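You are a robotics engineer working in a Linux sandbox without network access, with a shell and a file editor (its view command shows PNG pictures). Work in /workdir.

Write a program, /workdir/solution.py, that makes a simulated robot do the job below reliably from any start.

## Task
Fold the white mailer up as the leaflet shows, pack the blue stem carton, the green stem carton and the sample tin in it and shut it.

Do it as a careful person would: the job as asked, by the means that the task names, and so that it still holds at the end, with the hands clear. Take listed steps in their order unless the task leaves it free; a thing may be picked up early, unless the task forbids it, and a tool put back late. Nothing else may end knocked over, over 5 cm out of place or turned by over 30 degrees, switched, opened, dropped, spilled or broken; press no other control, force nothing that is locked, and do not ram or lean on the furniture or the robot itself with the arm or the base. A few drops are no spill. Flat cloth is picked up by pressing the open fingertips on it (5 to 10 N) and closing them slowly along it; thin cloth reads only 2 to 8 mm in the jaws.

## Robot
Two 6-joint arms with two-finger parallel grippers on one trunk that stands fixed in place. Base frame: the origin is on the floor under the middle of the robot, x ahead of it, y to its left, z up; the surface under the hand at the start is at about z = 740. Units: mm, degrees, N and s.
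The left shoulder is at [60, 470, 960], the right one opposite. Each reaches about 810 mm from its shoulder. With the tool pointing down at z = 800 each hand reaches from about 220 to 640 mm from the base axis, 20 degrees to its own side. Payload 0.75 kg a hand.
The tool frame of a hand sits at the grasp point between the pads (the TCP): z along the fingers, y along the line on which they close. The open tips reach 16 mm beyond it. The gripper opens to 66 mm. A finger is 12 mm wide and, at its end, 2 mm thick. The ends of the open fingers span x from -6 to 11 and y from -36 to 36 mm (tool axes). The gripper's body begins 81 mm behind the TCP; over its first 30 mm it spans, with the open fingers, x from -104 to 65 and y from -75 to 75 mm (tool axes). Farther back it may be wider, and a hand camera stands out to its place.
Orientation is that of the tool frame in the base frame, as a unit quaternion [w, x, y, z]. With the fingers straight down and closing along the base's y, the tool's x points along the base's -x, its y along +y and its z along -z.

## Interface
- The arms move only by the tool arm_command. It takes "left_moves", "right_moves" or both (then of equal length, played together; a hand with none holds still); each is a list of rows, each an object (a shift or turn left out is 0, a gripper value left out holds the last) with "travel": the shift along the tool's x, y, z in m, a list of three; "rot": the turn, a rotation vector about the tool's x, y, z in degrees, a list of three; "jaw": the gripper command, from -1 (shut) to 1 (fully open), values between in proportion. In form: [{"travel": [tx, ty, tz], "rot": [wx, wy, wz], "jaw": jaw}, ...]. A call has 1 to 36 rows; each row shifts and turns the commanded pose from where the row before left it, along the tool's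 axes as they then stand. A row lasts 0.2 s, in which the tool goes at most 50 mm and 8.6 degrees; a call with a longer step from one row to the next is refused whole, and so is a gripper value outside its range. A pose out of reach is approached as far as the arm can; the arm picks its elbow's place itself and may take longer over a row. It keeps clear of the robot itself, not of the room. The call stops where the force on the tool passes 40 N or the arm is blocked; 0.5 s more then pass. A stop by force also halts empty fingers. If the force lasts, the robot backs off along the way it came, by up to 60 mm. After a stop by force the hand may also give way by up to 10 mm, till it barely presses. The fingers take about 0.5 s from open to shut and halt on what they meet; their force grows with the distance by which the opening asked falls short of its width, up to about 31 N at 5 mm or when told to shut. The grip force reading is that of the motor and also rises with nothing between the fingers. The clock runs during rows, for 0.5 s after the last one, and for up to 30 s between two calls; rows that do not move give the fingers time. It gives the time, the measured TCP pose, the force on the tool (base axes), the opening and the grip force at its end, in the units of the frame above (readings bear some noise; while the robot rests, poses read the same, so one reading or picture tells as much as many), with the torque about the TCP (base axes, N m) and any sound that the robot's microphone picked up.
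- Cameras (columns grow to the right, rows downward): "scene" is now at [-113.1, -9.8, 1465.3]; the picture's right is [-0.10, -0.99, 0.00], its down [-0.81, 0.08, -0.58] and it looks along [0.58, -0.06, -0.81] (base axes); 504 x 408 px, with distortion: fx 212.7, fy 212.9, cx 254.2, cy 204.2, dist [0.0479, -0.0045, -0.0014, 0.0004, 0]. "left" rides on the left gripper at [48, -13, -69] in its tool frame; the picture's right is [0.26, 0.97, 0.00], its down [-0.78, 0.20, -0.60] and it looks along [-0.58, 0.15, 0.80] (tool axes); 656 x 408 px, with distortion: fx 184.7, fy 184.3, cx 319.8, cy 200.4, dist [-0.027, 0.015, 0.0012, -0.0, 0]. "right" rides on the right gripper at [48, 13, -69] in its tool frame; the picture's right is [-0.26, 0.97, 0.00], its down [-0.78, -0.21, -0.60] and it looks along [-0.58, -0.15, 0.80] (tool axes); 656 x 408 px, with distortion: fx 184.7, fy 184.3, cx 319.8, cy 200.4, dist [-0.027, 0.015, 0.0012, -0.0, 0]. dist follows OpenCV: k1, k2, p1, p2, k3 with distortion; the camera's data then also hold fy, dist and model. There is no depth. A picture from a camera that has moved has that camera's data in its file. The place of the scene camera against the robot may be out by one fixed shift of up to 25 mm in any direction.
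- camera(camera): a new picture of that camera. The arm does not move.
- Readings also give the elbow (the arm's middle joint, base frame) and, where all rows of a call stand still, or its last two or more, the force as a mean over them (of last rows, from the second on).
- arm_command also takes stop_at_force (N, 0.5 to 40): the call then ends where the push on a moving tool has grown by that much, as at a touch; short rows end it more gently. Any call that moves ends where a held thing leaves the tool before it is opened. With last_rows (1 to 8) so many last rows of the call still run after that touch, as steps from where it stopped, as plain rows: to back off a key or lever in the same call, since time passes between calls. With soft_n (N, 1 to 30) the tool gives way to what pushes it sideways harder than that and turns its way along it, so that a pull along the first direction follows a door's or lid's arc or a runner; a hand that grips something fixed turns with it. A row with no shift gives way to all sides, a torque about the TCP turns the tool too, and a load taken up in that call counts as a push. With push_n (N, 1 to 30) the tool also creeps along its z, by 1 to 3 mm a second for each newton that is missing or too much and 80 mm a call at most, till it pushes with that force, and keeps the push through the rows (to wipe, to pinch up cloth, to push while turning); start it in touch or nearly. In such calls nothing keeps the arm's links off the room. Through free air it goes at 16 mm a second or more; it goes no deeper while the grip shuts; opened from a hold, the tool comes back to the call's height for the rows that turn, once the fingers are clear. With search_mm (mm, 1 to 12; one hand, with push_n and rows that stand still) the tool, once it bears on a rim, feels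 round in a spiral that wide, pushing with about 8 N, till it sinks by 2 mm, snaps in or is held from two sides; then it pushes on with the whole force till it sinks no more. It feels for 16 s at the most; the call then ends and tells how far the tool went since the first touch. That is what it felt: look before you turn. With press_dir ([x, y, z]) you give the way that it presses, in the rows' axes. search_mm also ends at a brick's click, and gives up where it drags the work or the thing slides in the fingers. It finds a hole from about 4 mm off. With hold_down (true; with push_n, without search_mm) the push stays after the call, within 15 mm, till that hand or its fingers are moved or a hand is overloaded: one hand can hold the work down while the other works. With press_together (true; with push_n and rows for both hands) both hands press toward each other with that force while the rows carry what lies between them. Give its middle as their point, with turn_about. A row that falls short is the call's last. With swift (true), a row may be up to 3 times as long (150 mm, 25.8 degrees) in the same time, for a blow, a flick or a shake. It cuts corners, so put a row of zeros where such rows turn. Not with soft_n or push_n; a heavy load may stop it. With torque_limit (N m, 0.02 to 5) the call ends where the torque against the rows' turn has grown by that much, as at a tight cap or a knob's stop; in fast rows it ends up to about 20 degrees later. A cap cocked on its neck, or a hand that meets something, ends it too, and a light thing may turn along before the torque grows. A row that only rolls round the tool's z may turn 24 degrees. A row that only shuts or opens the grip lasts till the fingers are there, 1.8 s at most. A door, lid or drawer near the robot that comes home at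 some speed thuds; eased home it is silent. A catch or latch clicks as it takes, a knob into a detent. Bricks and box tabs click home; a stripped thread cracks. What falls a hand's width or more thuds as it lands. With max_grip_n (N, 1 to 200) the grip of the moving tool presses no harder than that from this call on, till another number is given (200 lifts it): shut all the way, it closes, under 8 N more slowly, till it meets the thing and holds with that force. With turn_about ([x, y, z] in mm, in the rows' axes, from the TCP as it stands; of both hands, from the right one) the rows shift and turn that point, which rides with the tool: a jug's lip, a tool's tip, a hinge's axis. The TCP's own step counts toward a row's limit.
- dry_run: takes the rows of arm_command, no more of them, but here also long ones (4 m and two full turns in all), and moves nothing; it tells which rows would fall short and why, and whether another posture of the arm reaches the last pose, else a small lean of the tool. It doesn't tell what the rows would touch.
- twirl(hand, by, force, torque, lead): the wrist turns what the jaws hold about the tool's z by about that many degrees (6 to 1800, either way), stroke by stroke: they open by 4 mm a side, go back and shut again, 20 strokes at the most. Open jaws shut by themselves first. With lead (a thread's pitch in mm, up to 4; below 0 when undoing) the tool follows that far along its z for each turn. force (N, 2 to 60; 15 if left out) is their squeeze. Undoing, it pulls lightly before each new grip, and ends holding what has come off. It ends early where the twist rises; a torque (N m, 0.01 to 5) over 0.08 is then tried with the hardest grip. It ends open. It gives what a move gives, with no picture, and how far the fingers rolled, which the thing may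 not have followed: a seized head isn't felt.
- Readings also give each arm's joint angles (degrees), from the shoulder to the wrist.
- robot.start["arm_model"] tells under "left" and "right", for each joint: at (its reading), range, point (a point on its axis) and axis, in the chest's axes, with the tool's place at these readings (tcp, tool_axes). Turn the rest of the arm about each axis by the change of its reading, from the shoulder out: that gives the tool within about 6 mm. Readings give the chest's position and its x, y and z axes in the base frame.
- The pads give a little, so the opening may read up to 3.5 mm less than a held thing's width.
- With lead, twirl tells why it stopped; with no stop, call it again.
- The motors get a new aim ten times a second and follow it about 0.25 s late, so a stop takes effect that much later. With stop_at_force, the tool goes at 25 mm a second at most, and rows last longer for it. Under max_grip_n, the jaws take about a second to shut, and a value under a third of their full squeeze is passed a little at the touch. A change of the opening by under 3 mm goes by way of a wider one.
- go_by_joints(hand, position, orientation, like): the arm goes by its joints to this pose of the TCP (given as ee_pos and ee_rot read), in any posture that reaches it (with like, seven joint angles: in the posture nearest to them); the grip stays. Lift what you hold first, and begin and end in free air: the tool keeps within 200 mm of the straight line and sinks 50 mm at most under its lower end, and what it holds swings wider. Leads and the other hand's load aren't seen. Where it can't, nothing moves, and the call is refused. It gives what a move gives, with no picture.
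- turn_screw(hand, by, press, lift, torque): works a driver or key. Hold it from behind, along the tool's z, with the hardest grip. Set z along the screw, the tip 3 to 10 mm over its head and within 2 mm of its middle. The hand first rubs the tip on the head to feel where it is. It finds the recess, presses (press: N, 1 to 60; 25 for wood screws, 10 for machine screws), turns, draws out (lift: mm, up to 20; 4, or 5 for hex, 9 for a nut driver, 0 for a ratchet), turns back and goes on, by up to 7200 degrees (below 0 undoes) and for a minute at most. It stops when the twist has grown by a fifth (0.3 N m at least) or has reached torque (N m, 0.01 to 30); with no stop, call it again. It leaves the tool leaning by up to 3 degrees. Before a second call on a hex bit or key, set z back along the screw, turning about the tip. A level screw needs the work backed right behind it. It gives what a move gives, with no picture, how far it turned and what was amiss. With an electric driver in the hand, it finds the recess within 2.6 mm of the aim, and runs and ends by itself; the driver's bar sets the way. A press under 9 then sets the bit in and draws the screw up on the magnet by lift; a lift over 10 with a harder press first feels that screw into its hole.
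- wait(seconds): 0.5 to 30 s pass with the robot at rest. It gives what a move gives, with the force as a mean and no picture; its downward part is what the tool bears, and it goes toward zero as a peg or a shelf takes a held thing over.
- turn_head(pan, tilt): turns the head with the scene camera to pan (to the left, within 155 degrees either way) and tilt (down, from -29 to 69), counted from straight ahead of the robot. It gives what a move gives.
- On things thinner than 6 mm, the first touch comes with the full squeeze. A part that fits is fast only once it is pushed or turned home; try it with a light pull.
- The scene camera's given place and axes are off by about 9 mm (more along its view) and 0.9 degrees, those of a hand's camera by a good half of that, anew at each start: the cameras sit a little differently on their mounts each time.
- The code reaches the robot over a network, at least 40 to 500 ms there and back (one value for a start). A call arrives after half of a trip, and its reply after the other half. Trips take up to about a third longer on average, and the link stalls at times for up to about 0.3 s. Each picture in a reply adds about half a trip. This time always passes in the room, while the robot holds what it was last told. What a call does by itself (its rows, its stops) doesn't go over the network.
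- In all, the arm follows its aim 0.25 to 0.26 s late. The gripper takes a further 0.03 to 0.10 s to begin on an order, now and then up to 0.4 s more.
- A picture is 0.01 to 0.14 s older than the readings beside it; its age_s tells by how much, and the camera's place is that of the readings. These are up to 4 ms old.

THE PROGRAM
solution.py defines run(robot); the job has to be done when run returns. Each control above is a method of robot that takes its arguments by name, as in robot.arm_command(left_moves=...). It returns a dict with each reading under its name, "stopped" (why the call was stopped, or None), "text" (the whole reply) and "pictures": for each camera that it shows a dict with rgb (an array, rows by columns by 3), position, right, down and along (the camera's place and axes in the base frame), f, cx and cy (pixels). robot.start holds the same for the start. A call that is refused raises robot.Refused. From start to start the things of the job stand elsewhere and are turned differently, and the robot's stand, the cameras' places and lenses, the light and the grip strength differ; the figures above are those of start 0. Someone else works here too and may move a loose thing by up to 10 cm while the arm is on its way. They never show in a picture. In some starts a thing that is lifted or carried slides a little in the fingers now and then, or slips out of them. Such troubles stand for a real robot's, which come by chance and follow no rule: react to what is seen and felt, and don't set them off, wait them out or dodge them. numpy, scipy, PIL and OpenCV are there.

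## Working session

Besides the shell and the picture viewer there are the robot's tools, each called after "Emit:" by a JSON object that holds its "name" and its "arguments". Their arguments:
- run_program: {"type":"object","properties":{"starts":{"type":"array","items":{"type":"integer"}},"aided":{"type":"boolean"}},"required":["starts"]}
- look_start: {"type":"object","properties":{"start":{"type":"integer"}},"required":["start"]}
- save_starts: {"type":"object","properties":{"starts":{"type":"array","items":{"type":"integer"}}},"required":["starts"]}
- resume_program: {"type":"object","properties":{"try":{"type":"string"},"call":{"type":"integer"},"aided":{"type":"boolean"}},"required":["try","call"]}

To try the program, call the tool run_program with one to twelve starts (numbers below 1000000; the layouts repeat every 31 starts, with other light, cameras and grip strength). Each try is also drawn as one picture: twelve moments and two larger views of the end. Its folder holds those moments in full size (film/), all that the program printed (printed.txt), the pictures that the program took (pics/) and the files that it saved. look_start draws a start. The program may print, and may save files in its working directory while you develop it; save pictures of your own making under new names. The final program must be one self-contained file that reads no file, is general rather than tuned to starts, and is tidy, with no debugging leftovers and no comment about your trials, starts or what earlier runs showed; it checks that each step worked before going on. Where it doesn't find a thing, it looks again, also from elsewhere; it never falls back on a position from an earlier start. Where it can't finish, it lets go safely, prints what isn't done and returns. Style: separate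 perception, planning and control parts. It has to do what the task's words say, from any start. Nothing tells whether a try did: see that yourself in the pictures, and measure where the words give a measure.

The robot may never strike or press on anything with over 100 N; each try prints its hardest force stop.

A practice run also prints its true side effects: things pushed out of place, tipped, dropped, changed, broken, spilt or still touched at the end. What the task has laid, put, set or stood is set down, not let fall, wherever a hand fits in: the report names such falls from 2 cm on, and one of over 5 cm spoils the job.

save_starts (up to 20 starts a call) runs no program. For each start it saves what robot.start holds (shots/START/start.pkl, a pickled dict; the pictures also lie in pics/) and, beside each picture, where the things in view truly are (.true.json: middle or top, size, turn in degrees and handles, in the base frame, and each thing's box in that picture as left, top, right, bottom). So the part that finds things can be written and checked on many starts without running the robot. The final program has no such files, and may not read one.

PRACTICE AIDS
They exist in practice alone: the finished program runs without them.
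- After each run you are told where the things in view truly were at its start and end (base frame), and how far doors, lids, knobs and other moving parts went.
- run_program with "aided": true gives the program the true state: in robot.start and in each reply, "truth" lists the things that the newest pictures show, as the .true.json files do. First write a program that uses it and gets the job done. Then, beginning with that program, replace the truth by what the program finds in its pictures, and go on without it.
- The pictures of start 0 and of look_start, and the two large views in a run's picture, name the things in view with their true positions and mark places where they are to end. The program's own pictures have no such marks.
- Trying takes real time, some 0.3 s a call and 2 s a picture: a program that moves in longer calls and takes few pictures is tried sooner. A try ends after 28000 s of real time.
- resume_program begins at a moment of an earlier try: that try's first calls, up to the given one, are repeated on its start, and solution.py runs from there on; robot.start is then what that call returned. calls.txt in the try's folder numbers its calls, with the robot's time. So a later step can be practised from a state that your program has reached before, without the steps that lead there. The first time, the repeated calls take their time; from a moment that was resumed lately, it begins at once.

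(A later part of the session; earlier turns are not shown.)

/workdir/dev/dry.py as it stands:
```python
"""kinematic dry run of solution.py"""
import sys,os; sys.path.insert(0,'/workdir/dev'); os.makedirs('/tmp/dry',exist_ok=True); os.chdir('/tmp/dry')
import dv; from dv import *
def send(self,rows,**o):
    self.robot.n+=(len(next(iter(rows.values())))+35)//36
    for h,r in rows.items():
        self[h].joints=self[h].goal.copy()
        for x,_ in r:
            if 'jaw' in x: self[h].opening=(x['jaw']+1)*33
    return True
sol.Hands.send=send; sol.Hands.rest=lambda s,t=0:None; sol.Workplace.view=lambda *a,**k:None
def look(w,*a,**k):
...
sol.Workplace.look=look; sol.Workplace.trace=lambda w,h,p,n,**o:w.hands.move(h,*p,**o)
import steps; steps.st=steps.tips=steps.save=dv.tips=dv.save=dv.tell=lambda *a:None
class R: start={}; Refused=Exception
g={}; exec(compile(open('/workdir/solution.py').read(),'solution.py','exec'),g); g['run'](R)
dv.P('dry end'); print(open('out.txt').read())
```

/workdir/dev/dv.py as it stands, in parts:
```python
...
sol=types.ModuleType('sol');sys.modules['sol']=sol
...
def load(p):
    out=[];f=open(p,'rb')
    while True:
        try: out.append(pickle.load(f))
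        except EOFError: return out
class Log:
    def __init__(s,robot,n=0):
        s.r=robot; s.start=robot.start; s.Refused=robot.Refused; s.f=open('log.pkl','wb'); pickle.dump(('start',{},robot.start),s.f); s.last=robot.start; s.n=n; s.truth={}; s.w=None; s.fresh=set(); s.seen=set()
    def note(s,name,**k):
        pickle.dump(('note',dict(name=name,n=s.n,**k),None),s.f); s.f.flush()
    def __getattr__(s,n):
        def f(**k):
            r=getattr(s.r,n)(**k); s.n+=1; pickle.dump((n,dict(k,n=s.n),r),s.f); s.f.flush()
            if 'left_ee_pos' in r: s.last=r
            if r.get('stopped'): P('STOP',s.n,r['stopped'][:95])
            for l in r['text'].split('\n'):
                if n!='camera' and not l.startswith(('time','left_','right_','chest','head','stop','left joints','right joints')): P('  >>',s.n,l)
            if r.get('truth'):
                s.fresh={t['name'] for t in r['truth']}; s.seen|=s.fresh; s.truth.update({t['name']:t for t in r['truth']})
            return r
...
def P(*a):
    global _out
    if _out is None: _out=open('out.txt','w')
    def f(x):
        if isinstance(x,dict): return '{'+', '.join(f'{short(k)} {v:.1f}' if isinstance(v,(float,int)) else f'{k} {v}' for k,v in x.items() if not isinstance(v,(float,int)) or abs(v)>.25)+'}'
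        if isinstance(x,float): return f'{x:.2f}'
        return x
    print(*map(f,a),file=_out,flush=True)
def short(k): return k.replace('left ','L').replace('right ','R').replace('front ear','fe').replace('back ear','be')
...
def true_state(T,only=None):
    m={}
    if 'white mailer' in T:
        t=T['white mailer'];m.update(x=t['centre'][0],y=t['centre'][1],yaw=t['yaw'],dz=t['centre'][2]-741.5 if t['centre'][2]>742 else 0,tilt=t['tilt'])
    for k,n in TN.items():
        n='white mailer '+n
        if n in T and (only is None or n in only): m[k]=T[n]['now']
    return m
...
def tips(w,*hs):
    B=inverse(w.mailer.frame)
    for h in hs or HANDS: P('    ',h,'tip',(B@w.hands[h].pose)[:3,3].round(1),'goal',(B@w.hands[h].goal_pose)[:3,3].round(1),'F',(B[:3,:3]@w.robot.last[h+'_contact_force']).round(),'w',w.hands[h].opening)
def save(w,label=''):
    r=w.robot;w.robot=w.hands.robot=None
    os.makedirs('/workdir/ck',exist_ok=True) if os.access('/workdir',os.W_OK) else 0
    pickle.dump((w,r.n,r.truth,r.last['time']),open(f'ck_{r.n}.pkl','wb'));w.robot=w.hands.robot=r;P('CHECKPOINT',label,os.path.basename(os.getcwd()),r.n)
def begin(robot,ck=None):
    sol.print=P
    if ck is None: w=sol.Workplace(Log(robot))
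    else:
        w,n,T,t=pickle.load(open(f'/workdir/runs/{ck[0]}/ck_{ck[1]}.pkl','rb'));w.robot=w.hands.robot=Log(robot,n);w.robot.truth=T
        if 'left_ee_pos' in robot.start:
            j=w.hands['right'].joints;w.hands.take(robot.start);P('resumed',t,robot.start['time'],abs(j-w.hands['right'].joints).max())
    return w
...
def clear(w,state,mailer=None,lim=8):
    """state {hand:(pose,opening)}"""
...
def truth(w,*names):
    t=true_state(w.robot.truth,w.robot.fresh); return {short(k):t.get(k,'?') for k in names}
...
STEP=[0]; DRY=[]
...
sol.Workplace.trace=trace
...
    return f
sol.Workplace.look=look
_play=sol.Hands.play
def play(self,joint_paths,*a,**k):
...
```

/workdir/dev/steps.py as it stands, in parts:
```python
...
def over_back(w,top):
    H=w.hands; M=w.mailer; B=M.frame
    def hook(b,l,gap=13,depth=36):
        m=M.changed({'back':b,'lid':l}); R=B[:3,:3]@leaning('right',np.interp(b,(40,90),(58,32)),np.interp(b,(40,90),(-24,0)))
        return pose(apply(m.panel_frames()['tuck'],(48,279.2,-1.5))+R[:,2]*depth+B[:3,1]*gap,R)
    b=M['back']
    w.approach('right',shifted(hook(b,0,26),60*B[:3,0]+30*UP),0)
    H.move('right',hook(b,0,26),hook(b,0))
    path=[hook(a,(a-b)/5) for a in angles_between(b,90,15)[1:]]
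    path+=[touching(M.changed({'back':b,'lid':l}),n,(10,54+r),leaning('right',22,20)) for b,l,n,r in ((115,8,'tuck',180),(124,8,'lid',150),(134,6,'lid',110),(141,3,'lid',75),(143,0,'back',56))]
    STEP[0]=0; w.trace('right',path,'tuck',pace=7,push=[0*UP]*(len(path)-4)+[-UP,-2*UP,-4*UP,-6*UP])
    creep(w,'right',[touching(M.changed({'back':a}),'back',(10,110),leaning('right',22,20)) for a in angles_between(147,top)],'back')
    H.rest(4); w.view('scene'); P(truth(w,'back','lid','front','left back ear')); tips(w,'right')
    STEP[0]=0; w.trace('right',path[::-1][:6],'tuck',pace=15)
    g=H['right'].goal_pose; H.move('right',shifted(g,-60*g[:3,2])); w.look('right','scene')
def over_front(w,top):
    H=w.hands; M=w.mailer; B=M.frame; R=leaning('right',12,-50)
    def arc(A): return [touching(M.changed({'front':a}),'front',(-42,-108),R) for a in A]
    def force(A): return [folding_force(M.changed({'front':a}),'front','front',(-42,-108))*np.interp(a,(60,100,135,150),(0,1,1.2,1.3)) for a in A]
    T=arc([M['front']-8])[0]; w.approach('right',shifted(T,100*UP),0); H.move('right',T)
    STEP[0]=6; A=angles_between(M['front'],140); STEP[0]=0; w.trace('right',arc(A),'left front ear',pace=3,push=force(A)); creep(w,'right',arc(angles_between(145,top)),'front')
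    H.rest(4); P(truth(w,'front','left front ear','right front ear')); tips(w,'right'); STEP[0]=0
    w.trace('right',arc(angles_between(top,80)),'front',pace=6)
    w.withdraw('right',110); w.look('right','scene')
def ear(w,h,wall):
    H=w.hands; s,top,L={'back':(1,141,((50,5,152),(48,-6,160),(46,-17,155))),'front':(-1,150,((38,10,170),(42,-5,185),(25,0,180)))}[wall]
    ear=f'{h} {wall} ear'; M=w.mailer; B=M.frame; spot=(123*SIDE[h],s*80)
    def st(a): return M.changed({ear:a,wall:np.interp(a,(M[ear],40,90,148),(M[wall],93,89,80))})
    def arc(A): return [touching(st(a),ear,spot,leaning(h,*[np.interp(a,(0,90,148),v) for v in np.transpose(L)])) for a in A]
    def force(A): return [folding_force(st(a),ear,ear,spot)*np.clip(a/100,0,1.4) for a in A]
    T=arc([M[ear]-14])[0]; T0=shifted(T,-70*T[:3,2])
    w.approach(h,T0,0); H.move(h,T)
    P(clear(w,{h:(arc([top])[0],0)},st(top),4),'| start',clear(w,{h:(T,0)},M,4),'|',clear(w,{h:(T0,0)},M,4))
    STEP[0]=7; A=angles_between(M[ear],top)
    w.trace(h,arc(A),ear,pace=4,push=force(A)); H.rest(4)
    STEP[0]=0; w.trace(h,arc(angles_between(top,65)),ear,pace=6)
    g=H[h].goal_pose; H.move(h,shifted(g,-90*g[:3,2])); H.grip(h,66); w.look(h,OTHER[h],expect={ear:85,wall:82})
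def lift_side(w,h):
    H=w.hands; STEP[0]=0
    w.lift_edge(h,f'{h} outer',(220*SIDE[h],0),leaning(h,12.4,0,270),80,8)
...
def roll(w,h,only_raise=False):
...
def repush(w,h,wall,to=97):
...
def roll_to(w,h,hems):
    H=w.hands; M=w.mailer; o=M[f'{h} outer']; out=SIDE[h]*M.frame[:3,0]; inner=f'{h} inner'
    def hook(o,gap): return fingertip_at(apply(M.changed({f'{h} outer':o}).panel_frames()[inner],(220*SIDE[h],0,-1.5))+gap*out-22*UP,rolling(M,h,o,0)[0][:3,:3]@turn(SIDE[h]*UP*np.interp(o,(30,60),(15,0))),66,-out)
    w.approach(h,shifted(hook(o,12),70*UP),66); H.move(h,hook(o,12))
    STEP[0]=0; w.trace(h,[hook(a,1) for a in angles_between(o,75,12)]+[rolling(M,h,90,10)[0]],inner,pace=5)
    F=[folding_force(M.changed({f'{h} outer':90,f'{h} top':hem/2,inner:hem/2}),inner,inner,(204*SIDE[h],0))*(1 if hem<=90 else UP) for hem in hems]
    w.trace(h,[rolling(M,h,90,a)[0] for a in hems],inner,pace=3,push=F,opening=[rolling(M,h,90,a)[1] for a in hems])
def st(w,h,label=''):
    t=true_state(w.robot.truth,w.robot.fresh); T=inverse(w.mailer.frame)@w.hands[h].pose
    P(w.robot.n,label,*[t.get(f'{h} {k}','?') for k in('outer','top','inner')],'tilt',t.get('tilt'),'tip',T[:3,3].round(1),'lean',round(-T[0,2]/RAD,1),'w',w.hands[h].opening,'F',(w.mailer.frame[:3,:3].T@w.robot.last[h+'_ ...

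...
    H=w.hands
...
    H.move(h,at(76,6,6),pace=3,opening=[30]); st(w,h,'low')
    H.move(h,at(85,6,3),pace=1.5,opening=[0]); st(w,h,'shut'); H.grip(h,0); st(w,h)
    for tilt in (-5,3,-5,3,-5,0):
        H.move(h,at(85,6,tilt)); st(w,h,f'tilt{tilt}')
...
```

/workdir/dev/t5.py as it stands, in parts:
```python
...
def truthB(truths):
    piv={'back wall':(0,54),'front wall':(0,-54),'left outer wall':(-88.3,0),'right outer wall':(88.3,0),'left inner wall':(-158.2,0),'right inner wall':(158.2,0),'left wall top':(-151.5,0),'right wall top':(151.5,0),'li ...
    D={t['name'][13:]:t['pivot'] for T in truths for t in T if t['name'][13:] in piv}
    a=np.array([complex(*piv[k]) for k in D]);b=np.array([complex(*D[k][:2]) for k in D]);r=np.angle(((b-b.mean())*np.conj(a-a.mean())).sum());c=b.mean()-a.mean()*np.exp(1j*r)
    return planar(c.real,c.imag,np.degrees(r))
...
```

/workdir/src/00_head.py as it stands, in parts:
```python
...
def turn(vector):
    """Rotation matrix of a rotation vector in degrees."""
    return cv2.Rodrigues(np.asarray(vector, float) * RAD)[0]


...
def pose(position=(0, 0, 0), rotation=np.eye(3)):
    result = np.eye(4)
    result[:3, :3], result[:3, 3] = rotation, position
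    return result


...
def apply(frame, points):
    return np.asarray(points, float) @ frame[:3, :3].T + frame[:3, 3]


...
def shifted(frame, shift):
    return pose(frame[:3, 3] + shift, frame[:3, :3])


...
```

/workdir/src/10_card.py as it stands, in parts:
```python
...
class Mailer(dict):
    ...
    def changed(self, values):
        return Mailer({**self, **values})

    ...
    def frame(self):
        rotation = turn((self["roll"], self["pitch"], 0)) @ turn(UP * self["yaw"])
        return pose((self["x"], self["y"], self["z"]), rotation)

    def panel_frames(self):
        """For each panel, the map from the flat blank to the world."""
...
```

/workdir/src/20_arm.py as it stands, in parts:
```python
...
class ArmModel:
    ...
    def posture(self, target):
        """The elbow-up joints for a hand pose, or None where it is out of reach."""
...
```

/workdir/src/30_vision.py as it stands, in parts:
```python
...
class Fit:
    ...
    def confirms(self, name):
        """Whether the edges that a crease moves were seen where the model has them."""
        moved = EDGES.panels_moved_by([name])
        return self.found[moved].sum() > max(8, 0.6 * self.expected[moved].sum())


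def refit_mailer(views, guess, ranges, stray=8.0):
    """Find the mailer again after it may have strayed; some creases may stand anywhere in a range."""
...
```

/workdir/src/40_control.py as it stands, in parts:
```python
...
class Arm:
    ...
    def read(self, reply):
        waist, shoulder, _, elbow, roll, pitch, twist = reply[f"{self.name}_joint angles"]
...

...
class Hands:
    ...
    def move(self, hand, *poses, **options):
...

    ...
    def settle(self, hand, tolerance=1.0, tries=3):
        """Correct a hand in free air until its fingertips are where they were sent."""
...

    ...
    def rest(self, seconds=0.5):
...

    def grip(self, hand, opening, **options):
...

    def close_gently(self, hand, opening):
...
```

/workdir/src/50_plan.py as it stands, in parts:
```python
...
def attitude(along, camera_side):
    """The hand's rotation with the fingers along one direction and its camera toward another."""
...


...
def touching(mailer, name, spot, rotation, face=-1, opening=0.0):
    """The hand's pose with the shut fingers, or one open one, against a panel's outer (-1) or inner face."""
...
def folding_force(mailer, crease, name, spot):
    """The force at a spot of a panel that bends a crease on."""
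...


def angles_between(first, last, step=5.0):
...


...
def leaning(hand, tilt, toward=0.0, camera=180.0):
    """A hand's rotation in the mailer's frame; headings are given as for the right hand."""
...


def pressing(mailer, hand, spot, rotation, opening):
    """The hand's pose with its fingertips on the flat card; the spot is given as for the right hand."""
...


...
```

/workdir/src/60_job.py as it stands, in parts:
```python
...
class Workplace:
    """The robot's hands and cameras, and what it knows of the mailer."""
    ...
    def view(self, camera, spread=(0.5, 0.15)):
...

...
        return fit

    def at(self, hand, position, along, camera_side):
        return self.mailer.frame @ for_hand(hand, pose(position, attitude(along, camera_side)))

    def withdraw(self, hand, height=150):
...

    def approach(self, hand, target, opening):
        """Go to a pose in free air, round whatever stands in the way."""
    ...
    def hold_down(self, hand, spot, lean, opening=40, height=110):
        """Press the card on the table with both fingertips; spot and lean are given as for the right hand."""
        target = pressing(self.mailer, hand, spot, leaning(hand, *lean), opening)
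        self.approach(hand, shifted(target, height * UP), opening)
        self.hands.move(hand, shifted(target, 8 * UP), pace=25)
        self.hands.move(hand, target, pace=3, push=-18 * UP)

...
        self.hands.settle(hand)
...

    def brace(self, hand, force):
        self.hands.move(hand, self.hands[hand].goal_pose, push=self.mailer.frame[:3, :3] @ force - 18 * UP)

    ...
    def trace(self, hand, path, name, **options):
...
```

```bash
cd /workdir; python3 - <<'E'
s=open('src/60_job.py').read()
s=s.replace('''    def at(self, hand''','''    def look(self, *cameras, expect=None, within=35):
        """Bring the mailer's model up to date; some creases are expected near new angles."""
        expect = expect or {}
        views = [self.view(camera) for camera in cameras]
        ranges = {name: (angle - within, angle + within) for name, angle in expect.items()}
        fit = refit_mailer(views, self.mailer.changed(expect), ranges)
        self.mailer = fit.mailer
        return fit

    def at(self, hand''')
s=s.replace('''    def brace(''','''    def hold_by_wall(self, hand):
        """Press the mailer on the table by the top of a finished side wall."""
        target = shifted(pressing(self.mailer, hand, (81.5, -18), leaning(hand, 28), 48), (WALL + 0.5) * UP)
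        self.approach(hand, shifted(target, 40 * UP), 48)
        self.hands.move(hand, shifted(target, 6 * UP))
        self.hands.settle(hand)
        self.hands.move(hand, target, pace=2, push=-18 * UP)

    def brace(''')
open('src/60_job.py','w').write(s)
d=open('dev/dv.py').read()
a=d.index('def look(self'); b=d.index('_play=')
d=d[:a]+'''_look=sol.Workplace.look
def look(self,*cams,**k):
    r=self.robot; before=dict(self.mailer); r.seen=set(); f=_look(self,*cams,**k); t=true_state(r.truth,r.seen); M=self.mailer
    r.note('look',before=before,kw=k,after=dict(M)); ex=k.get('expect') or {}
    P(r.n,f'look {f.agreement:.2f} @{M["x"]:.0f},{M["y"]:.0f},{M["yaw"]:.1f}',*([f'err {M["x"]-t["x"]:.0f},{M["y"]-t["y"]:.0f},{M["yaw"]-t["yaw"]:.0f}'+(f' TILT {t["tilt"]}' if t['tilt'] else '')] if 'x' in t else []),
      *[f'{short(n)} {M[n]:.0f}'+('' if f.confirms(n) else '?')+(f'(TRUE {t[n]:.0f})' if abs(t.get(n,M[n])-M[n])>3 else '') for n in CREASES if n in ex or abs(t.get(n,M[n])-M[n])>3 or abs(M[n]-before[n])>3])
    return f
sol.Workplace.look=look
'''+d[b:]
d=d.replace("s.fresh=set()\n","s.fresh=set(); s.seen=set()\n").replace("s.truth.update({t['name']","s.seen|=s.fresh; s.truth.update({t['name']")
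open('dev/dv.py','w').write(d)
d=open('dev/dry.py').read()
d=d.replace("    if dv.DRY: w.mailer=w.mailer.changed(dv.DRY.pop(0))","    w.mailer=w.mailer.changed(k.get('expect') or {})\n    return type('F',(),dict(confirms=lambda s,n:True,agreement=1))()").replace("dv.tips=dv.save","import steps; steps.st=steps.tips=steps.save=dv.tips=dv.save")
open('dev/dry.py','w').write(d)
s=open('dev/steps.py').read()
s=s.replace("H.grip(h,66); w.look(h,OTHER[h])","H.grip(h,66); w.look(h,OTHER[h],expect={ear:85,wall:82})")
s=s.replace("leaning(h,12.4,0,270),70,8)\n    H.move(h,shifted(H[h].goal_pose,50*UP+25*SIDE[h]*w.mailer.frame[:3,0])); w.look(h,'scene')","leaning(h,12.4,0,270),80,8)\n    H.move(h,shifted(H[h].goal_pose,20*UP+70*SIDE[h]*w.mailer.frame[:3,0])); w.look(h,'scene',expect={f'{h} outer':40})")
s+='''
def lock(w,h):
    H=w.hands
    def at(x,z,tilt=0): return w.mailer.frame@pose((x*SIDE[h],-7,z),turn(X_AXIS*11)@leaning(h,tilt,0,90))
    H.move(h,at(76,6,6),pace=3,opening=[30]); st(w,h,'low')
    H.move(h,at(85,6,3),pace=1.5,opening=[0]); st(w,h,'shut'); H.grip(h,0); st(w,h)
    for tilt in (-5,3,-5,3,-5,0):
        H.move(h,at(85,6,tilt)); st(w,h,f'tilt{tilt}')
    H.close_gently(h,30); st(w,h,'open'); w.withdraw(h,110)
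'''
open('dev/steps.py','w').write(s)
E
cat > solution.py <<'E'
import sys; sys.path.insert(0,'/workdir/dev')
from steps import *
@main
def run(robot):
    w=begin(robot,('049_start14',311)); H=w.hands; h='left'
    w.mailer=w.mailer.changed({'right outer':90,'right top':81,'right inner':99,'right back ear':90,'right front ear':90})
    w.withdraw('right',110); w.withdraw('left',110)
    w.approach(h,w.mailer.frame@pose((-190,0,110),leaning(h,35,0,180)),66); w.look(h,'scene',expect={'left back ear':-20,'left front ear':-20})
    w.hold_by_wall('right'); st(w,'right'); P(clear(w,{'right':(H['right'].pose,48)}))
    ear(w,h,'back'); st(w,'right'); ear(w,h,'front'); st(w,'right'); save(w)
    for wall in ('back','front'):
        if w.mailer[wall]<86: repush(w,h,wall); w.mailer[wall]=88
    w.brace('right',(-3,0,0)); lift_side(w,h); st(w,'right'); save(w)
    roll_to(w,h,(30,50,70,90,110,130,150)); st(w,'right'); lock(w,h)
    w.mailer=w.mailer.changed({'left outer':90,'left top':81,'left inner':99,'left back ear':90,'left front ear':90}); H.grip(h,66); w.look(h,'scene'); save(w)
E
python3 dev/dry.py 2>&1 | tail -20
```

```text
   !! route short left 0.15 4
   !! route short right 0.93 4
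r.f--Router 2; r.f--Rtop -0; r.f--Rinner 1; r.f+-Router 2; r.f+-Rtop -0; r.f+-Rinner 1; r.rail-Rwing 6
l.f--Lbe -0; l.f+-Lbe 1; l.rail-Lwing -5 | start l.rail-Lwing 3 | 
l.f+-Lfe -0 | start  | 
dry end
```

Emit:
{"name": "resume_program", "arguments": {"try": "049_start14", "call": 311, "aided": true}}

```text
start 14: the program ran to its end; ended at 881 s after 80 calls; force stops 0; side effects: stem mailer right roll is still touched; picture: runs/050_start14/film.png
truly, at the start (base frame, mm): white mailer middle [390.0, -103.0, 741.0], turned -97.0 degrees; blue stem carton middle [433.0, 169.0, 749.0], turned 9.0 degrees; white mailer inside top [394.0, -104.0, 743.0], turned -97.0 degrees; green stem carton middle [411.0, -459.0, 749.0], turned -29.0 degrees; sample tin middle [474.0, -349.0, 748.0], turned -98.0 degrees; white mailer right inner wall middle [365.0, -291.0, 741.0], turned to 0.0 degrees (shut 90.0, open 0.0); white mailer right wall top middle [370.0, -257.0, 741.0], turned to 0.0 degrees (shut 90.0, open 0.0); white mailer right outer wall middle [374.0, -222.0, 741.0], turned to -0.0 degrees (shut 90.0, open 0.0); white mailer right front ear middle [292.0, -200.0, 741.0], turned to -0.0 degrees (shut 90.0, open 0.0); white mailer right back ear middle [459.0, -222.0, 741.0], turned to 0.0 degrees (shut 90.0, open 0.0); white mailer left front ear middle [321.0, 16.0, 741.0], turned to -0.0 degrees (shut 90.0, open 0.0); white mailer right lid wing middle [545.0, -225.0, 741.0], turned to 0.0 degrees (shut 90.0, open 0.0); white mailer left outer wall middle [405.0, 16.0, 741.0], turned to -0.0 degrees (shut 90.0, open 0.0); white mailer left wall top middle [410.0, 50.0, 741.0], turned to 0.0 degrees (shut 90.0, open 0.0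); white mailer front wall middle [305.0, -92.0, 741.0], turned to 0.0 degrees (shut 90.0, open 0.0); white mailer back wall middle [475.0, -114.0, 741.0], turned to -0.0 degrees (shut 90.0, open 0.0)
truly, at the end (base frame, mm): white mailer middle [404.0, -12.0, 741.0], turned -89.0 degrees; white mailer inside top [408.0, -12.0, 743.0], turned -89.0 degrees; green stem carton middle [411.0, -459.0, 749.0], turned -29.0 degrees; sample tin middle [474.0, -349.0, 748.0], turned -98.0 degrees; white mailer right wall top middle [405.0, -96.0, 805.0], turned to 81.2 degrees (shut 90.0, open 0.0); white mailer right outer wall middle [405.0, -100.0, 773.0], turned to 90.4 degrees (shut 90.0, open 0.0); white mailer right inner wall middle [405.0, -93.0, 774.0], turned to 98.1 degrees (shut 90.0, open 0.0); white mailer left wall top middle [403.0, 73.0, 805.0], turned to 80.6 degrees (shut 90.0, open 0.0); white mailer right back ear middle [437.0, -96.0, 773.0], turned to 90.0 degrees (shut 90.0, open 0.0); white mailer left lid wing middle [462.0, 89.0, 857.0], turned to 1.1 degrees (shut 90.0, open 0.0); white mailer right lid wing middle [464.0, -111.0, 857.0], turned to 1.2 degrees (shut 90.0, open 0.0); white mailer left inner wall middle [403.0, 70.0, 775.0], turned to 98.6 degrees (shut 90.0, open 0.0); white mailer left outer wall middle [403.0, 77.0, 773.0], turned to 89.6 degrees (shut 90.0, open 0.0); white mailer left back ear middle [435.0, 74.0, 773.0], turned to 89.5 degrees (shut 90.0, open 0.0); white mailer lid middle [464.0, -11.0, 857.0], turned to 0.8 degrees (shut 90.0, open 0.0); white mailer front wall middle [351.0, -12.0, 773.0], turned to 91.1 degrees (shut 90.0, open 0.0)
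truly, parts that move: white mailer right inner wall turns from 90 (shut) to 0 (open) degrees: 0 at the start, 0 to 109.8 on the way, 98.1 at the end; white mailer right wall top turns from 90 (shut) to 0 (open) degrees: 0 at the start, 0 to 98.3 on the way, 81.2 at the end; white mailer right outer wall turns from 90 (shut) to 0 (open) degrees: -0 at the start, -0 to 90.4 on the way, 90.4 at the end; white mailer right front ear turns from 90 (shut) to 0 (open) degrees: -0 at the start, -0 to 90.1 on the way, 90.1 at the end; white mailer right back ear turns from 90 (shut) to 0 (open) degrees: 0 at the start, 0 to 90.1 on the way, 90 at the end; white mailer left front ear turns from 90 (shut) to 0 (open) degrees: -0 at the start, -15.2 to 166 on the way, 89.5 at the end; white mailer right lid wing turns from 90 (shut) to 0 (open) degrees: 0 at the start, 0 to 1.2 on the way, 1.2 at the end; white mailer left outer wall turns from 90 (shut) to 0 (open) degrees: -0 at the start, -0 to 90.4 on the way, 89.6 at the end
```

```bash
cd /workdir; ./o
```

```text
== /workdir/runs/050_start14
resumed 683.70 683.80 0.02
   !! route short left 0.15 4
319 look 0.93 @397,-7,-85.3 err -1,4,1 Lfe -15 Lbe -36
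   !! route short right 1.48 4
326  90.10 80.70 98.60 tilt 0 tip [ 83.2 -18.1  66.7] lean 26.70 w 48.60 F [-5. 10. 23.] 0.20
r.f--Router -1; r.f--Rtop -1; r.f--Rinner 2; r.f+-Router -0; r.f+-Rtop -0; r.f+-Rinner 2; r.rail-Rwing 6
l.f--Lbe -0; l.f+-Lbe 1; l.rail-Lwing -5 | start l.rail-Lwing -4 | 
334 Lbe/back -2 ? e[-1,3,1] | 33 ? e[-1,2,0] | 64 ? e[-1,1,0] | 94 ? e[0,0,0] | 129 87 e[0,2,2] | 141 87 e[0,4,3] @ 401.00 -12.00 -88.00 0
336 Lbe/back 82 ? e[0,0,1] @ 401.00 -12.00 -88.00 0
340 look 0.79 @401,-9,-87.4 err 0,3,1 back 88 Lbe 82
340  89.90 80.80 98.40 tilt 0 tip [ 84.5 -19.   66.2] lean 26.50 w 48.40 F [ 1.  0. 21.] 0.10
l.f+-Lfe -0 | start  | 
347 Lfe/front 16 ? e[1,-1,2] | 54 ? e[1,3,2] | 84 ? e[0,2,2] | 123 89 e[2,-1,1] | 166 86 e[0,-3,0] @ 402.00 -12.00 -88.00 0
349 Lfe/front 97 ? e[0,0,-1] @ 401.00 -12.00 -88.00 0
353 look 0.79 @401,-9,-87.5 err 0,3,1 front 86 Lfe 97
353  89.70 80.90 98.40 tilt 0 tip [ 84.8 -18.6  66.1] lean 26.50 w 48.40 F [ 0. -1. 21.] 0.00
CHECKPOINT  050_start14 353
  !! 354 left joint step [ 5.  0.  3.  8.  1. 12.] pitch 30
356 front 91 e[0,-6,0] @ 403.00 -12.00 -89.00 0
358 front 91 e[-1,0,-1] @ 404.00 -13.00 -89.00 0
361 look 0.89 @404,-9,-88.9 err -0,3,0
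367 Louter 72 e[-2,1,0] @ 404.00 -12.00 -89.00 0
371 look 0.80 @404,-9,-88.7 err 0,3,0 Louter 33
371  90.40 81.00 98.20 tilt 0 tip [ 84.5 -19.5  65.9] lean 26.20 w 48.40 F [ 3.  0. 20.] 0.50
CHECKPOINT  050_start14 371
374 Linner/Ltop/Louter 4 5 90 e[-2,1,-1] @ 404.00 -12.00 -90.00 0
376 Linner/Ltop/Louter 45 99 90 e[1,2,0] @ 404.00 -12.00 -90.00 0
376  90.40 81.10 98.20 tilt 0 tip [ 84.4 -19.5  65.9] lean 26.20 w 48.40 F [ 2. -0. 20.] 0.20
377 low 90.10 98.40 61.10 tilt 0 tip [-75.9  -6.    4.7] lean -6.20 w 32.40 F [1. 0. 4.] 0.70
378 shut 90.00 70.60 109.50 tilt 0 tip [-85.4  -5.6   4.7] lean -3.10 w 8.60 F [-12.  -8.   2.] 20.90
379  90.00 70.80 109.30 tilt 0 tip [-85.4  -5.6   4.7] lean -3.10 w 8.60 F [-12.  -7.   2.] 21.40
380 tilt-5 90.30 78.20 102.10 tilt 0 tip [-85.9  -5.6   4. ] lean 4.70 w 8.80 F [-17.  -9.   3.] 21.60
381 tilt3 89.70 77.70 102.60 tilt 0 tip [-85.4  -5.7   4.2] lean -3.00 w 8.60 F [15. 10. -6.] 21.00
  >> 382 heard: click, click
382 tilt-5 90.30 80.20 100.10 tilt 0 tip [-86.4  -6.5   3.8] lean 4.70 w 8.80 F [-19. -12.   5.] 20.90
383 tilt3 89.70 80.30 100.00 tilt 0 tip [-85.9  -6.3   3.8] lean -2.70 w 8.60 F [14. 10. -6.] 20.70
384 tilt-5 90.30 80.50 99.90 tilt 0 tip [-86.6  -6.4   4.7] lean 4.70 w 8.80 F [-18. -11.   4.] 21.20
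385 tilt0 89.70 80.60 99.80 tilt 0 tip [-86.4  -6.4   4. ] lean 0.40 w 8.40 F [13.  9. -8.] 19.90
386 open 89.60 80.60 98.60 tilt 0 tip [-84.5  -5.7   6.8] lean -0.50 w 29.80 F [10.  7. -6.] 0.00
391 look 0.84 @403,-7,-88.7 err -1,5,0
CHECKPOINT  050_start14 391
18:35:47
```

```bash
cd /workdir; python3 - <<'E'
s=open('src/60_job.py').read()
s=s.replace('def hold_by_wall(self, hand):','def hold_by_wall(self, hand, spot=(81.5, -18), lean=(28, 0, 180), opening=48):').replace('(81.5, -18), leaning(hand, 28), 48)','spot, leaning(hand, *lean), opening)').replace('40 * UP), 48)','40 * UP), opening)')
open('src/60_job.py','w').write(s)
E
cat >> dev/steps.py <<'E'
def prefold_tuck(w,h,top=135):
    H=w.hands; M=w.mailer; s=SIDE[h]
    def at(t,l,depth=30,back=None):
        f=M.changed({'tuck':t,'lid':l}).panel_frames()['tuck']; return f@pose((s*(72-depth),260,0),attitude(-s*X_AXIS,Y_AXIS))
    T=at(M['tuck'],M['lid'],-30); w.approach(h,T,50); w.look(h); M=w.mailer
    H.move(h,at(M['tuck'],M['lid'])); H.settle(h); H.close_gently(h,0); P('w',H[h].opening)
    P(clear(w,{h:(at(top,4),3)},M.changed({'tuck':top,'lid':4}),4))
    STEP[0]=6; w.trace(h,[at(t,4) for t in angles_between(5,top)],'tuck',pace=4); H.rest(4); STEP[0]=0
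    w.trace(h,[at(t,1) for t in angles_between(top,80)],'tuck',pace=6); H.close_gently(h,36); H.move(h,at(80,1,-50)); H.grip(h,66); w.look(h,'scene',expect={'tuck':80})
def wing(w,h,top=140):
    H=w.hands; M=w.mailer; name=f'{h} wing'; spot=(118*SIDE[h],160); L=((55,28,180),(55,10,180),(58,0,180))
    def s_(a): return M.changed({name:a,'lid':np.interp(a,(0,15,60,90,140),(M['lid'],10,7,1,-6))})
    def arc(A): return [touching(s_(a),name,spot,leaning(h,*[np.interp(a,(0,90,148),v) for v in np.transpose(L)])) for a in A]
    def force(A): return [folding_force(s_(a),name,name,spot)*np.clip(a/40,0,1) for a in A]
    T=arc([M[name]-16])[0]; T0=shifted(T,-60*T[:3,2])
    P(clear(w,{h:(arc([top])[0],0)},s_(top),4),'| start',clear(w,{h:(T,0)},M,4),'|',clear(w,{h:(T0,0)},M,4))
    w.approach(h,T0,0); H.move(h,T)
    STEP[0]=6; A=angles_between(M[name],top)
    w.trace(h,arc(A),name,pace=4,push=force(A)); H.rest(4)
    STEP[0]=0; w.trace(h,arc(angles_between(top,60)),name,pace=6)
    g=H[h].goal_pose; H.move(h,shifted(g,-70*g[:3,2])); H.grip(h,66); w.look(h,'scene',expect={name:80})
def lower_lid(w,h,to=78):
    H=w.hands; M=w.mailer; spot=(-15*SIDE[h],205)
    def arc(A): return [touching(M.changed({'lid':a}),'lid',spot,leaning(h,np.interp(a,(0,60),(50,25)),np.interp(a,(0,60),(25,10)),np.interp(a,(0,60),(270,270)))) for a in A]
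    T=arc([M['lid']-8])[0]; T0=shifted(T,50*UP)
    P(*[clear(w,{h:(arc([a])[0],0)},M.changed({'lid':a}),4)+'|' for a in (0,30,to)])
    w.approach(h,T0,0); H.move(h,T); STEP[0]=0
    for a in angles_between(M['lid'],to,10)[1:]:
        H.move(h,*arc([a-5,a]),pace=4,push=folding_force(M.changed({'lid':a}),'lid','lid',spot)); P(round(a),truth(w,'lid','back','left wing','right wing','tuck','yaw','tilt'))
    H.rest(3); H.move(h,*arc(angles_between(to,35)),pace=8); w.withdraw(h,190); H.grip(h,66); w.look(h,'scene',expect={'lid':50})
def tuck_in(w,h):
    H=w.hands; M=w.mailer; spot=(-20*SIDE[h],256); R=leaning(h,25,-80,270)
    def at(l,t): return touching(M.changed({'lid':l,'tuck':t}),'tuck',spot,R)
    l,t=M['lid'],M['tuck']; T=at(l,t-18); w.approach(h,shifted(T,-50*T[:3,2]),0); H.move(h,T)
    for l_,t_ in ((l,t),(l,t+10),(50,104),(52,114),(58,114),(63,112),(67,109)):
        F=folding_force(M.changed({'lid':l_,'tuck':t_}),'tuck','tuck',spot)*np.clip((t_-t)/55,0,1)-UP*max(0,l_-50)/12
        H.move(h,at(l_,t_),pace=2.5,push=F); P(round(l_),round(t_),truth(w,'lid','tuck','front','back','yaw','tilt'),clear(w,{h:(at(l_,t_),0)},M.changed({'lid':l_,'tuck':t_}),4)[:90] if l_==67 else '')
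    g=H[h].goal_pose; H.move(h,shifted(g,-12*M.frame[:3,1]+3*UP),pace=3); w.withdraw(h,130); H.grip(h,66); w.mailer['tuck']=106; w.look(h,'scene',expect={'lid':64},within=20)
def press_lid(w,h):
    H=w.hands; M=w.mailer; spot=(0,208); R=leaning(h,15,0,270)
    def arc(A): return [touching(M.changed({'lid':a}),'lid',spot,R) for a in A]
    T=arc([M['lid']-7])[0]; w.approach(h,shifted(T,30*UP),0); H.move(h,T); STEP[0]=2
    A=angles_between(M['lid'],92); w.trace(h,arc(A),'tuck',pace=3,push=[-UP*np.interp(a,(60,85,92),(2,4,12)) for a in A]); H.rest(4); tips(w,h); P(truth(w,'lid','tuck','front','back','left wing','right wing'))
    w.withdraw(h,150); H.grip(h,66); w.mailer['tuck']=90; w.look(h,'scene',expect={'lid':88},within=20)
E
cat > solution.py <<'E'
import sys; sys.path.insert(0,'/workdir/dev')
from steps import *
@main
def run(robot):
    w=begin(robot,('050_start14',391)); H=w.hands
    w.brace('right',(0,0,0))
    prefold_tuck(w,'left'); wing(w,'left'); save(w)
    w.withdraw('right',130); w.hold_by_wall('left',(81.5,-25),(32,0,180),40); w.look('right'); wing(w,'right'); save(w)
    w.withdraw('left',100); w.hold_by_wall('left',(85,-5),(30,0,270),0); w.look('right'); save(w)
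    lower_lid(w,'right'); save(w); tuck_in(w,'right'); save(w); press_lid(w,'right')
    w.withdraw('left',130); H.rest(5); w.look('right','scene')
E
python3 dev/dry.py 2>&1 | grep -v '{lid' | tail -30
```

```text
   !! route short left 1.53 4
w 0.00
l.f--tuck -0; l.f+-tuck 0; l.f+-Lwing -2; l.r+-Lwing -7
l.f--Lwing 0; l.f+-Lwing 1; l.r--Lwing 3 | start  | 
r.f--Rwing 1; r.f+-Rwing 0; r.r+-Rwing 3 | start  | 
r.f--lid 0; r.f--tuck 1; r.f+-lid 0; r.f+-tuck 1; r.r--lid 0; r.r--tuck 0| r.f--lid -0; r.f+-lid 0| r.f--lid -0; r.f+-lid 0; l.rail-r.rail 23|
EXC StepFailed('the right hand cannot reach that far') ['dv.py:156', 'solution.py:10', 'steps.py:122', '60_job.py:81', '50_plan.py:179']
dry end
```

```bash
cd /workdir/dev; cat > t12.py <<'E'
from dv import *
w,n,T,t=pickle.load(open('/workdir/runs/050_start14/ck_391.pkl','rb')); h='right'; M=w.mailer; m=w.hands[h].model
for L in ((25,-80,270),(25,-80,240),(20,-70,270),(20,-70,240),(28,-70,180),(20,-90,270)):
  out=[]
  for l,t,b in((50,62,50),(50,62,20),(50,62,0),(50,110,0),(67,109,0)):
    T=touching(M.changed({'lid':l,'tuck':t}),'tuck',(-20,256),leaning(h,*L)); j=m.posture(shifted(T,-b*T[:3,2])); out.append(None if j is None else j[2:].round().astype(int))
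  print(L,*out)
E
python3 t12.py
```

```text
(25, -80, 270) [-15 -23  63  73] [-15 -24  60  73] [-15 -24  58  73] [-16 -24  55  73] [-13 -26  52  76]
(25, -80, 240) [-15 -23  63 103] [-15 -24  60 103] [-15 -24  57 103] [-16 -24  55 103] [-13 -26  51 106]
(20, -70, 270) [-16 -15  63  67] [-16 -16  59  67] [-16 -16  57  67] [-17 -16  55  66] [-14 -17  51  69]
(20, -70, 240) [-16 -15  63  97] [-15 -16  59  97] [-16 -16  57  97] [-17 -16  55  96] [-13 -17  51  99]
(28, -70, 180) [ -6 -25  53 166] [ -6 -26  50 167] [ -7 -26  48 167] [ -8 -26  46 166] [ -6 -29  42 170]
(20, -90, 270) [-26 -19  73  68] [-24 -19  69  68] [-24 -19  67  68] [-25 -19  65  67] [-21 -20  61  70]
```

```bash
cd /workdir/dev; sed -n 122p steps.py; cat > t12.py <<'E'
from dv import *
w,n,T,t=pickle.load(open('/workdir/runs/050_start14/ck_391.pkl','rb')); h='right'; M=w.mailer; m=w.hands[h].model
for x in (-15,20):
 for L in ((50,25,270),(60,22,270),(60,30,180),(50,30,180),(65,27,180)):
  out=[]
  for l,b in((-8,50),(-8,0),(10,0)):
    T=touching(M.changed({'lid':l,'tuck':80}),'lid',(x,200),leaning(h,*L)); T=shifted(T,-b*T[:3,2]); j=m.posture(T); out+=[round(np.linalg.norm(apply(T,(0,0,-216))-m.shoulder)),None if j is None else j[2:].round().astype(int)]
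  print(x,L,*out)
E
python3 t12.py
```

```text
    w.approach(h,T0,0); H.move(h,T); STEP[0]=0
-15 (50, 25, 270) 610 None 609 None 581 [-47  51  78  21]
-15 (60, 22, 270) 591 [-55  61  84  16] 594 [-57  61  80  17] 569 [-39  63  74  10]
-15 (60, 30, 180) 617 None 614 None 588 [-49  61  83 108]
-15 (50, 30, 180) 620 None 616 None 591 [-51  51  83 114]
-15 (65, 27, 180) 608 None 607 None 580 [-43  67  80 101]
20 (50, 25, 270) 594 [-58  50  89  22] 591 [-55  51  84  20] 560 [-35  52  76  14]
20 (60, 22, 270) 577 [-44  61  84   9] 577 [-44  62  79   9] 549 [-29  64  75   4]
20 (60, 30, 180) 602 [-63  60  95 112] 597 [-57  60  89 109] 570 [-38  61  83 102]
20 (50, 30, 180) 604 [-65  50  95 116] 598 [-57  50  88 113] 573 [-39  51  81 108]
20 (65, 27, 180) 594 [-54  65  91 104] 590 [-51  66  86 103] 561 [-33  67  81  95]
```

```bash
cd /workdir; python3 - <<'E'
s=open('dev/steps.py').read()
s=s.replace("spot=(-15*SIDE[h],205)","spot=(42*SIDE[h],205)").replace("np.interp(a,(0,60),(50,25)),np.interp(a,(0,60),(25,10))","np.interp(a,(0,60),(58,25)),np.interp(a,(0,60),(25,10))")
open('dev/steps.py','w').write(s)
E
python3 dev/dry.py 2>&1 | grep -v '{lid' | tail -8
```

```text
l.f--tuck -0; l.f+-tuck 0; l.f+-Lwing -2; l.r+-Lwing -7
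l.f--Lwing 0; l.f+-Lwing 1; l.r--Lwing 3 | start  | 
r.f--Rwing 1; r.f+-Rwing 0; r.r+-Rwing 3 | start  | 
r.f--lid 0; r.f--Rwing 1; r.f+-lid 0| r.f--lid -0; r.f+-lid 0| r.f--lid -0; r.f+-lid 0|
  !! 427 right far -52
  !! 428 right far -43
dry end
```

Emit:
{"name": "resume_program", "arguments": {"try": "050_start14", "call": 391, "aided": true}}

```text
start 14: the program ran to its end; ended at 1113 s after 114 calls; force stops 0; side effects: none; picture: runs/051_start14/film.png
truly, at the start (base frame, mm): white mailer middle [390.0, -103.0, 741.0], turned -97.0 degrees; blue stem carton middle [433.0, 169.0, 749.0], turned 9.0 degrees; white mailer inside top [394.0, -104.0, 743.0], turned -97.0 degrees; green stem carton middle [411.0, -459.0, 749.0], turned -29.0 degrees; sample tin middle [474.0, -349.0, 748.0], turned -98.0 degrees; white mailer right inner wall middle [365.0, -291.0, 741.0], turned to 0.0 degrees (shut 90.0, open 0.0); white mailer right wall top middle [370.0, -257.0, 741.0], turned to 0.0 degrees (shut 90.0, open 0.0); white mailer right outer wall middle [374.0, -222.0, 741.0], turned to -0.0 degrees (shut 90.0, open 0.0); white mailer right front ear middle [292.0, -200.0, 741.0], turned to -0.0 degrees (shut 90.0, open 0.0); white mailer right back ear middle [459.0, -222.0, 741.0], turned to 0.0 degrees (shut 90.0, open 0.0); white mailer left front ear middle [321.0, 16.0, 741.0], turned to -0.0 degrees (shut 90.0, open 0.0); white mailer right lid wing middle [545.0, -225.0, 741.0], turned to 0.0 degrees (shut 90.0, open 0.0); white mailer left outer wall middle [405.0, 16.0, 741.0], turned to -0.0 degrees (shut 90.0, open 0.0); white mailer left wall top middle [410.0, 50.0, 741.0], turned to 0.0 degrees (shut 90.0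, open 0.0); white mailer front wall middle [305.0, -92.0, 741.0], turned to 0.0 degrees (shut 90.0, open 0.0); white mailer back wall middle [475.0, -114.0, 741.0], turned to -0.0 degrees (shut 90.0, open 0.0)
truly, at the end (base frame, mm): white mailer middle [380.0, -60.0, 741.0], turned -99.0 degrees; blue stem carton middle [558.0, 166.0, 749.0], turned 0.0 degrees; white mailer inside top [384.0, -60.0, 743.0], turned -99.0 degrees; green stem carton middle [411.0, -459.0, 749.0], turned -29.0 degrees; sample tin middle [474.0, -349.0, 748.0], turned -98.0 degrees; white mailer left lid wing middle [422.0, 12.0, 857.0], turned to 88.3 degrees (shut 90.0, open 0.0); white mailer tuck flap middle [406.0, -64.0, 919.0], turned to 68.8 degrees (shut 90.0, open 0.0); white mailer left wall top middle [394.0, 24.0, 805.0], turned to 80.9 degrees (shut 90.0, open 0.0); white mailer lid middle [432.0, -68.0, 857.0], turned to -0.7 degrees (shut 90.0, open 0.0); white mailer left outer wall middle [395.0, 28.0, 773.0], turned to 89.6 degrees (shut 90.0, open 0.0); white mailer left inner wall middle [394.0, 21.0, 775.0], turned to 98.3 degrees (shut 90.0, open 0.0); white mailer front wall middle [328.0, -51.0, 773.0], turned to 90.9 degrees (shut 90.0, open 0.0); white mailer right wall top middle [366.0, -144.0, 805.0], turned to 81.5 degrees (shut 90.0, open 0.0); white mailer back wall middle [433.0, -68.0, 773.0], turned to 91.2 degrees (shut 90.0, open 0.0); white mailer right lid wing middle [415.0, -167.0, 857.0], turned to 1.2 degrees (shut 90.0, open 0.0); white mailer right inner wall middle [367.0, -140.0, 775.0], turned to 97.7 degrees (shut 90.0, open 0.0)
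truly, parts that move: white mailer right inner wall turns from 90 (shut) to 0 (open) degrees: 0 at the start, 0 to 98.6 on the way, 97.7 at the end; white mailer right wall top turns from 90 (shut) to 0 (open) degrees: 0 at the start, 0 to 81.5 on the way, 81.5 at the end; white mailer right outer wall turns from 90 (shut) to 0 (open) degrees: -0 at the start, -0 to 90.4 on the way, 89.6 at the end; white mailer right front ear turns from 90 (shut) to 0 (open) degrees: -0 at the start, -0 to 90.1 on the way, 89.5 at the end; white mailer right back ear turns from 90 (shut) to 0 (open) degrees: 0 at the start, 0 to 90.1 on the way, 89.5 at the end; white mailer left front ear turns from 90 (shut) to 0 (open) degrees: -0 at the start, -15.2 to 166 on the way, 90 at the end; white mailer right lid wing turns from 90 (shut) to 0 (open) degrees: 0 at the start, 0 to 7.9 on the way, 1.2 at the end; white mailer left outer wall turns from 90 (shut) to 0 (open) degrees: -0 at the start, -0 to 90.4 on the way, 89.6 at the end
```

```bash
cd /workdir; ./o
```

```text
== /workdir/runs/051_start14
resumed 880.80 881.00 0.02
   !! route short left 1.53 4
395 look 0.77 @403,-8,-88.7 err -1,4,0
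w 1.80
l.f--tuck 0; l.f+-tuck -0; l.f+-Lwing -2; l.r+-Lwing -7
405 tuck/lid/back 26 5 87 e[0,0,0] | 54 6 87 e[0,-1,1] | 84 6 87 e[0,-2,1] | 113 5 ? e[0,-1,1] | 132 6 ? e[0,-2,1] @ 405.00 -12.00 -90.00 0
407 tuck/lid/back 78 3 87 e[0,0,-1] @ 406.00 -12.00 -90.00 0
412 look 0.77 @405,-6,-90.5 err -1,6,-0 tuck 79 Lwing 0?(TRUE -10) Router 88
l.f--Lwing 0; l.f+-Lwing 1; l.r--Lwing 3 | start  | 
419 Lwing/lid/back 17 ? ? e[0,0,-1] | 41 ? ? T1 e[0,-1,0] | 82 1 ? T1 e[2,-1,-1] | 123 -1 ? T1 e[2,0,1] | 153 -4 ? T1 e[-1,3,1] @ 407.00 -11.00 -91.00 1
421 Lwing/lid/back 89 ? ? T1 e[0,0,-1] @ 408.00 -11.00 -92.00 1
425 look 0.85 @406,-8,-91.3 err -2,3,1 back 90 Lwing 89
CHECKPOINT  051_start14 425
434 look 0.83 @407,-8,-90.7 err -2,4,1
r.f--Rwing 1; r.f+-Rwing 0; r.r+-lid 2; r.r+-Rwing 1 | start  | 
441 Rwing/lid/back 6 2 ? e[1,-2,-1] | 3 3 ? T1 e[-1,-3,0] | 2 3 ? T1 e[-1,-1,2] | 1 3 91 T1 e[0,2,2] | 5 3 91 e[3,6,5] @ 388.00 -21.00 -105.00 0
443 Rwing/lid/back 1 2 ? e[2,0,-1] @ 383.00 -22.00 -108.00 0
447 look 0.21 @400,-17,-90.9 err 17,5,17 Rwing 90?(TRUE 1)
CHECKPOINT  051_start14 447
456 look 0.21 @395,-23,-95.8 err 12,-1,11 Rwing 90?(TRUE 1)
CHECKPOINT  051_start14 456
r.f--lid 0; r.f--Rwing 2; r.f+-lid 0| r.f--lid -0; r.f+-lid 0| r.f--lid 0; r.f+-lid 0|
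10 {lid 1.1, back 91.2, Lwing 88.5, Rwing 1.4, tuck 76.4, yaw -107.0}
20 {lid 7.0, back 91.2, Lwing 88.5, Rwing 1.4, tuck 76.4, yaw -107.0}
29 {lid 14.8, back 91.2, Lwing 88.5, Rwing 1.4, tuck 76.4, yaw -108.0, tilt 1.0}
39 {lid 6.5, back 91.2, Lwing 88.5, Rwing 1.4, tuck 76.6, yaw -120.0, tilt 6.0}
49 {lid 1.1, back 91.2, Lwing 88.4, Rwing 1.4, tuck 76.8, yaw -125.0}
59 {lid 1.9, back 91.2, Lwing 88.4, Rwing 1.4, tuck 76.7, yaw -128.0}
68 {lid 1.9, back 91.2, Lwing 88.4, Rwing 1.4, tuck 76.6, yaw -131.0}
78 {lid 1.8, back 91.2, Lwing 88.4, Rwing 1.4, tuck 76.6, yaw -133.0}
473 look 0.17 @397,-15,-92.4 err 66,-14,41 lid 24?(TRUE 2) Rwing 90?(TRUE 1)
CHECKPOINT  051_start14 473
24 76 {lid 3.0, tuck 113.8, front 91.0, back 91.2, yaw -131.0} 
24 86 {lid 3.7, tuck 126.0, front 91.0, back 91.2, yaw -131.0} 
50 104 {tuck 82.0, front 91.0, back 91.2, yaw -130.0, tilt 8.0} 
52 114 {tuck 89.9, front 90.9, back 91.2, yaw -130.0, tilt 10.0} 
58 114 {tuck 96.5, front 90.9, back 91.2, yaw -130.0, tilt 9.0} 
63 112 {tuck 102.4, front 90.9, back 91.2, yaw -129.0, tilt 10.0} 
67 109 {tuck 112.2, front 90.9, back 91.2, yaw -128.0, tilt 11.0} r.f--tuck 0; r.f+-tuck 0; l.rail-r.rail 19
488 look 0.17 @389,-6,-90.6 err 53,5,33 TILT 6 lid 59?(TRUE -1) tuck 106?(TRUE 67) Rwing 90?(TRUE 1)
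CHECKPOINT  051_start14 488
494 tuck/lid/back 146 2 91 T10 e[2,-1,2] | 85 0 91 T39 e[4,-2,-7] | 85 0 91 T25 e[6,-3,-7] | 100 0 91 T35 e[12,-6,-19] @ 333.00 -11.00 -124.00 35
     right tip [ 12.3 -43.   41.7] goal [  0.  -37.2  61.7] F [ 1. -0.  5.] w 0.00
{tuck 101.2, front 90.9, back 91.2, Lwing 88.3, Rwing 1.2}
500 look 0.38 @388,-14,-96.7 err 8,46,2 lid 83?(TRUE -1) tuck 90?(TRUE 69) Rwing 90?(TRUE 1)
505 look 0.45 @387,-17,-98.9 err 7,43,0 lid 83?(TRUE -1) tuck 90(TRUE 69) Rwing 90?(TRUE 1)
19:00:40
```

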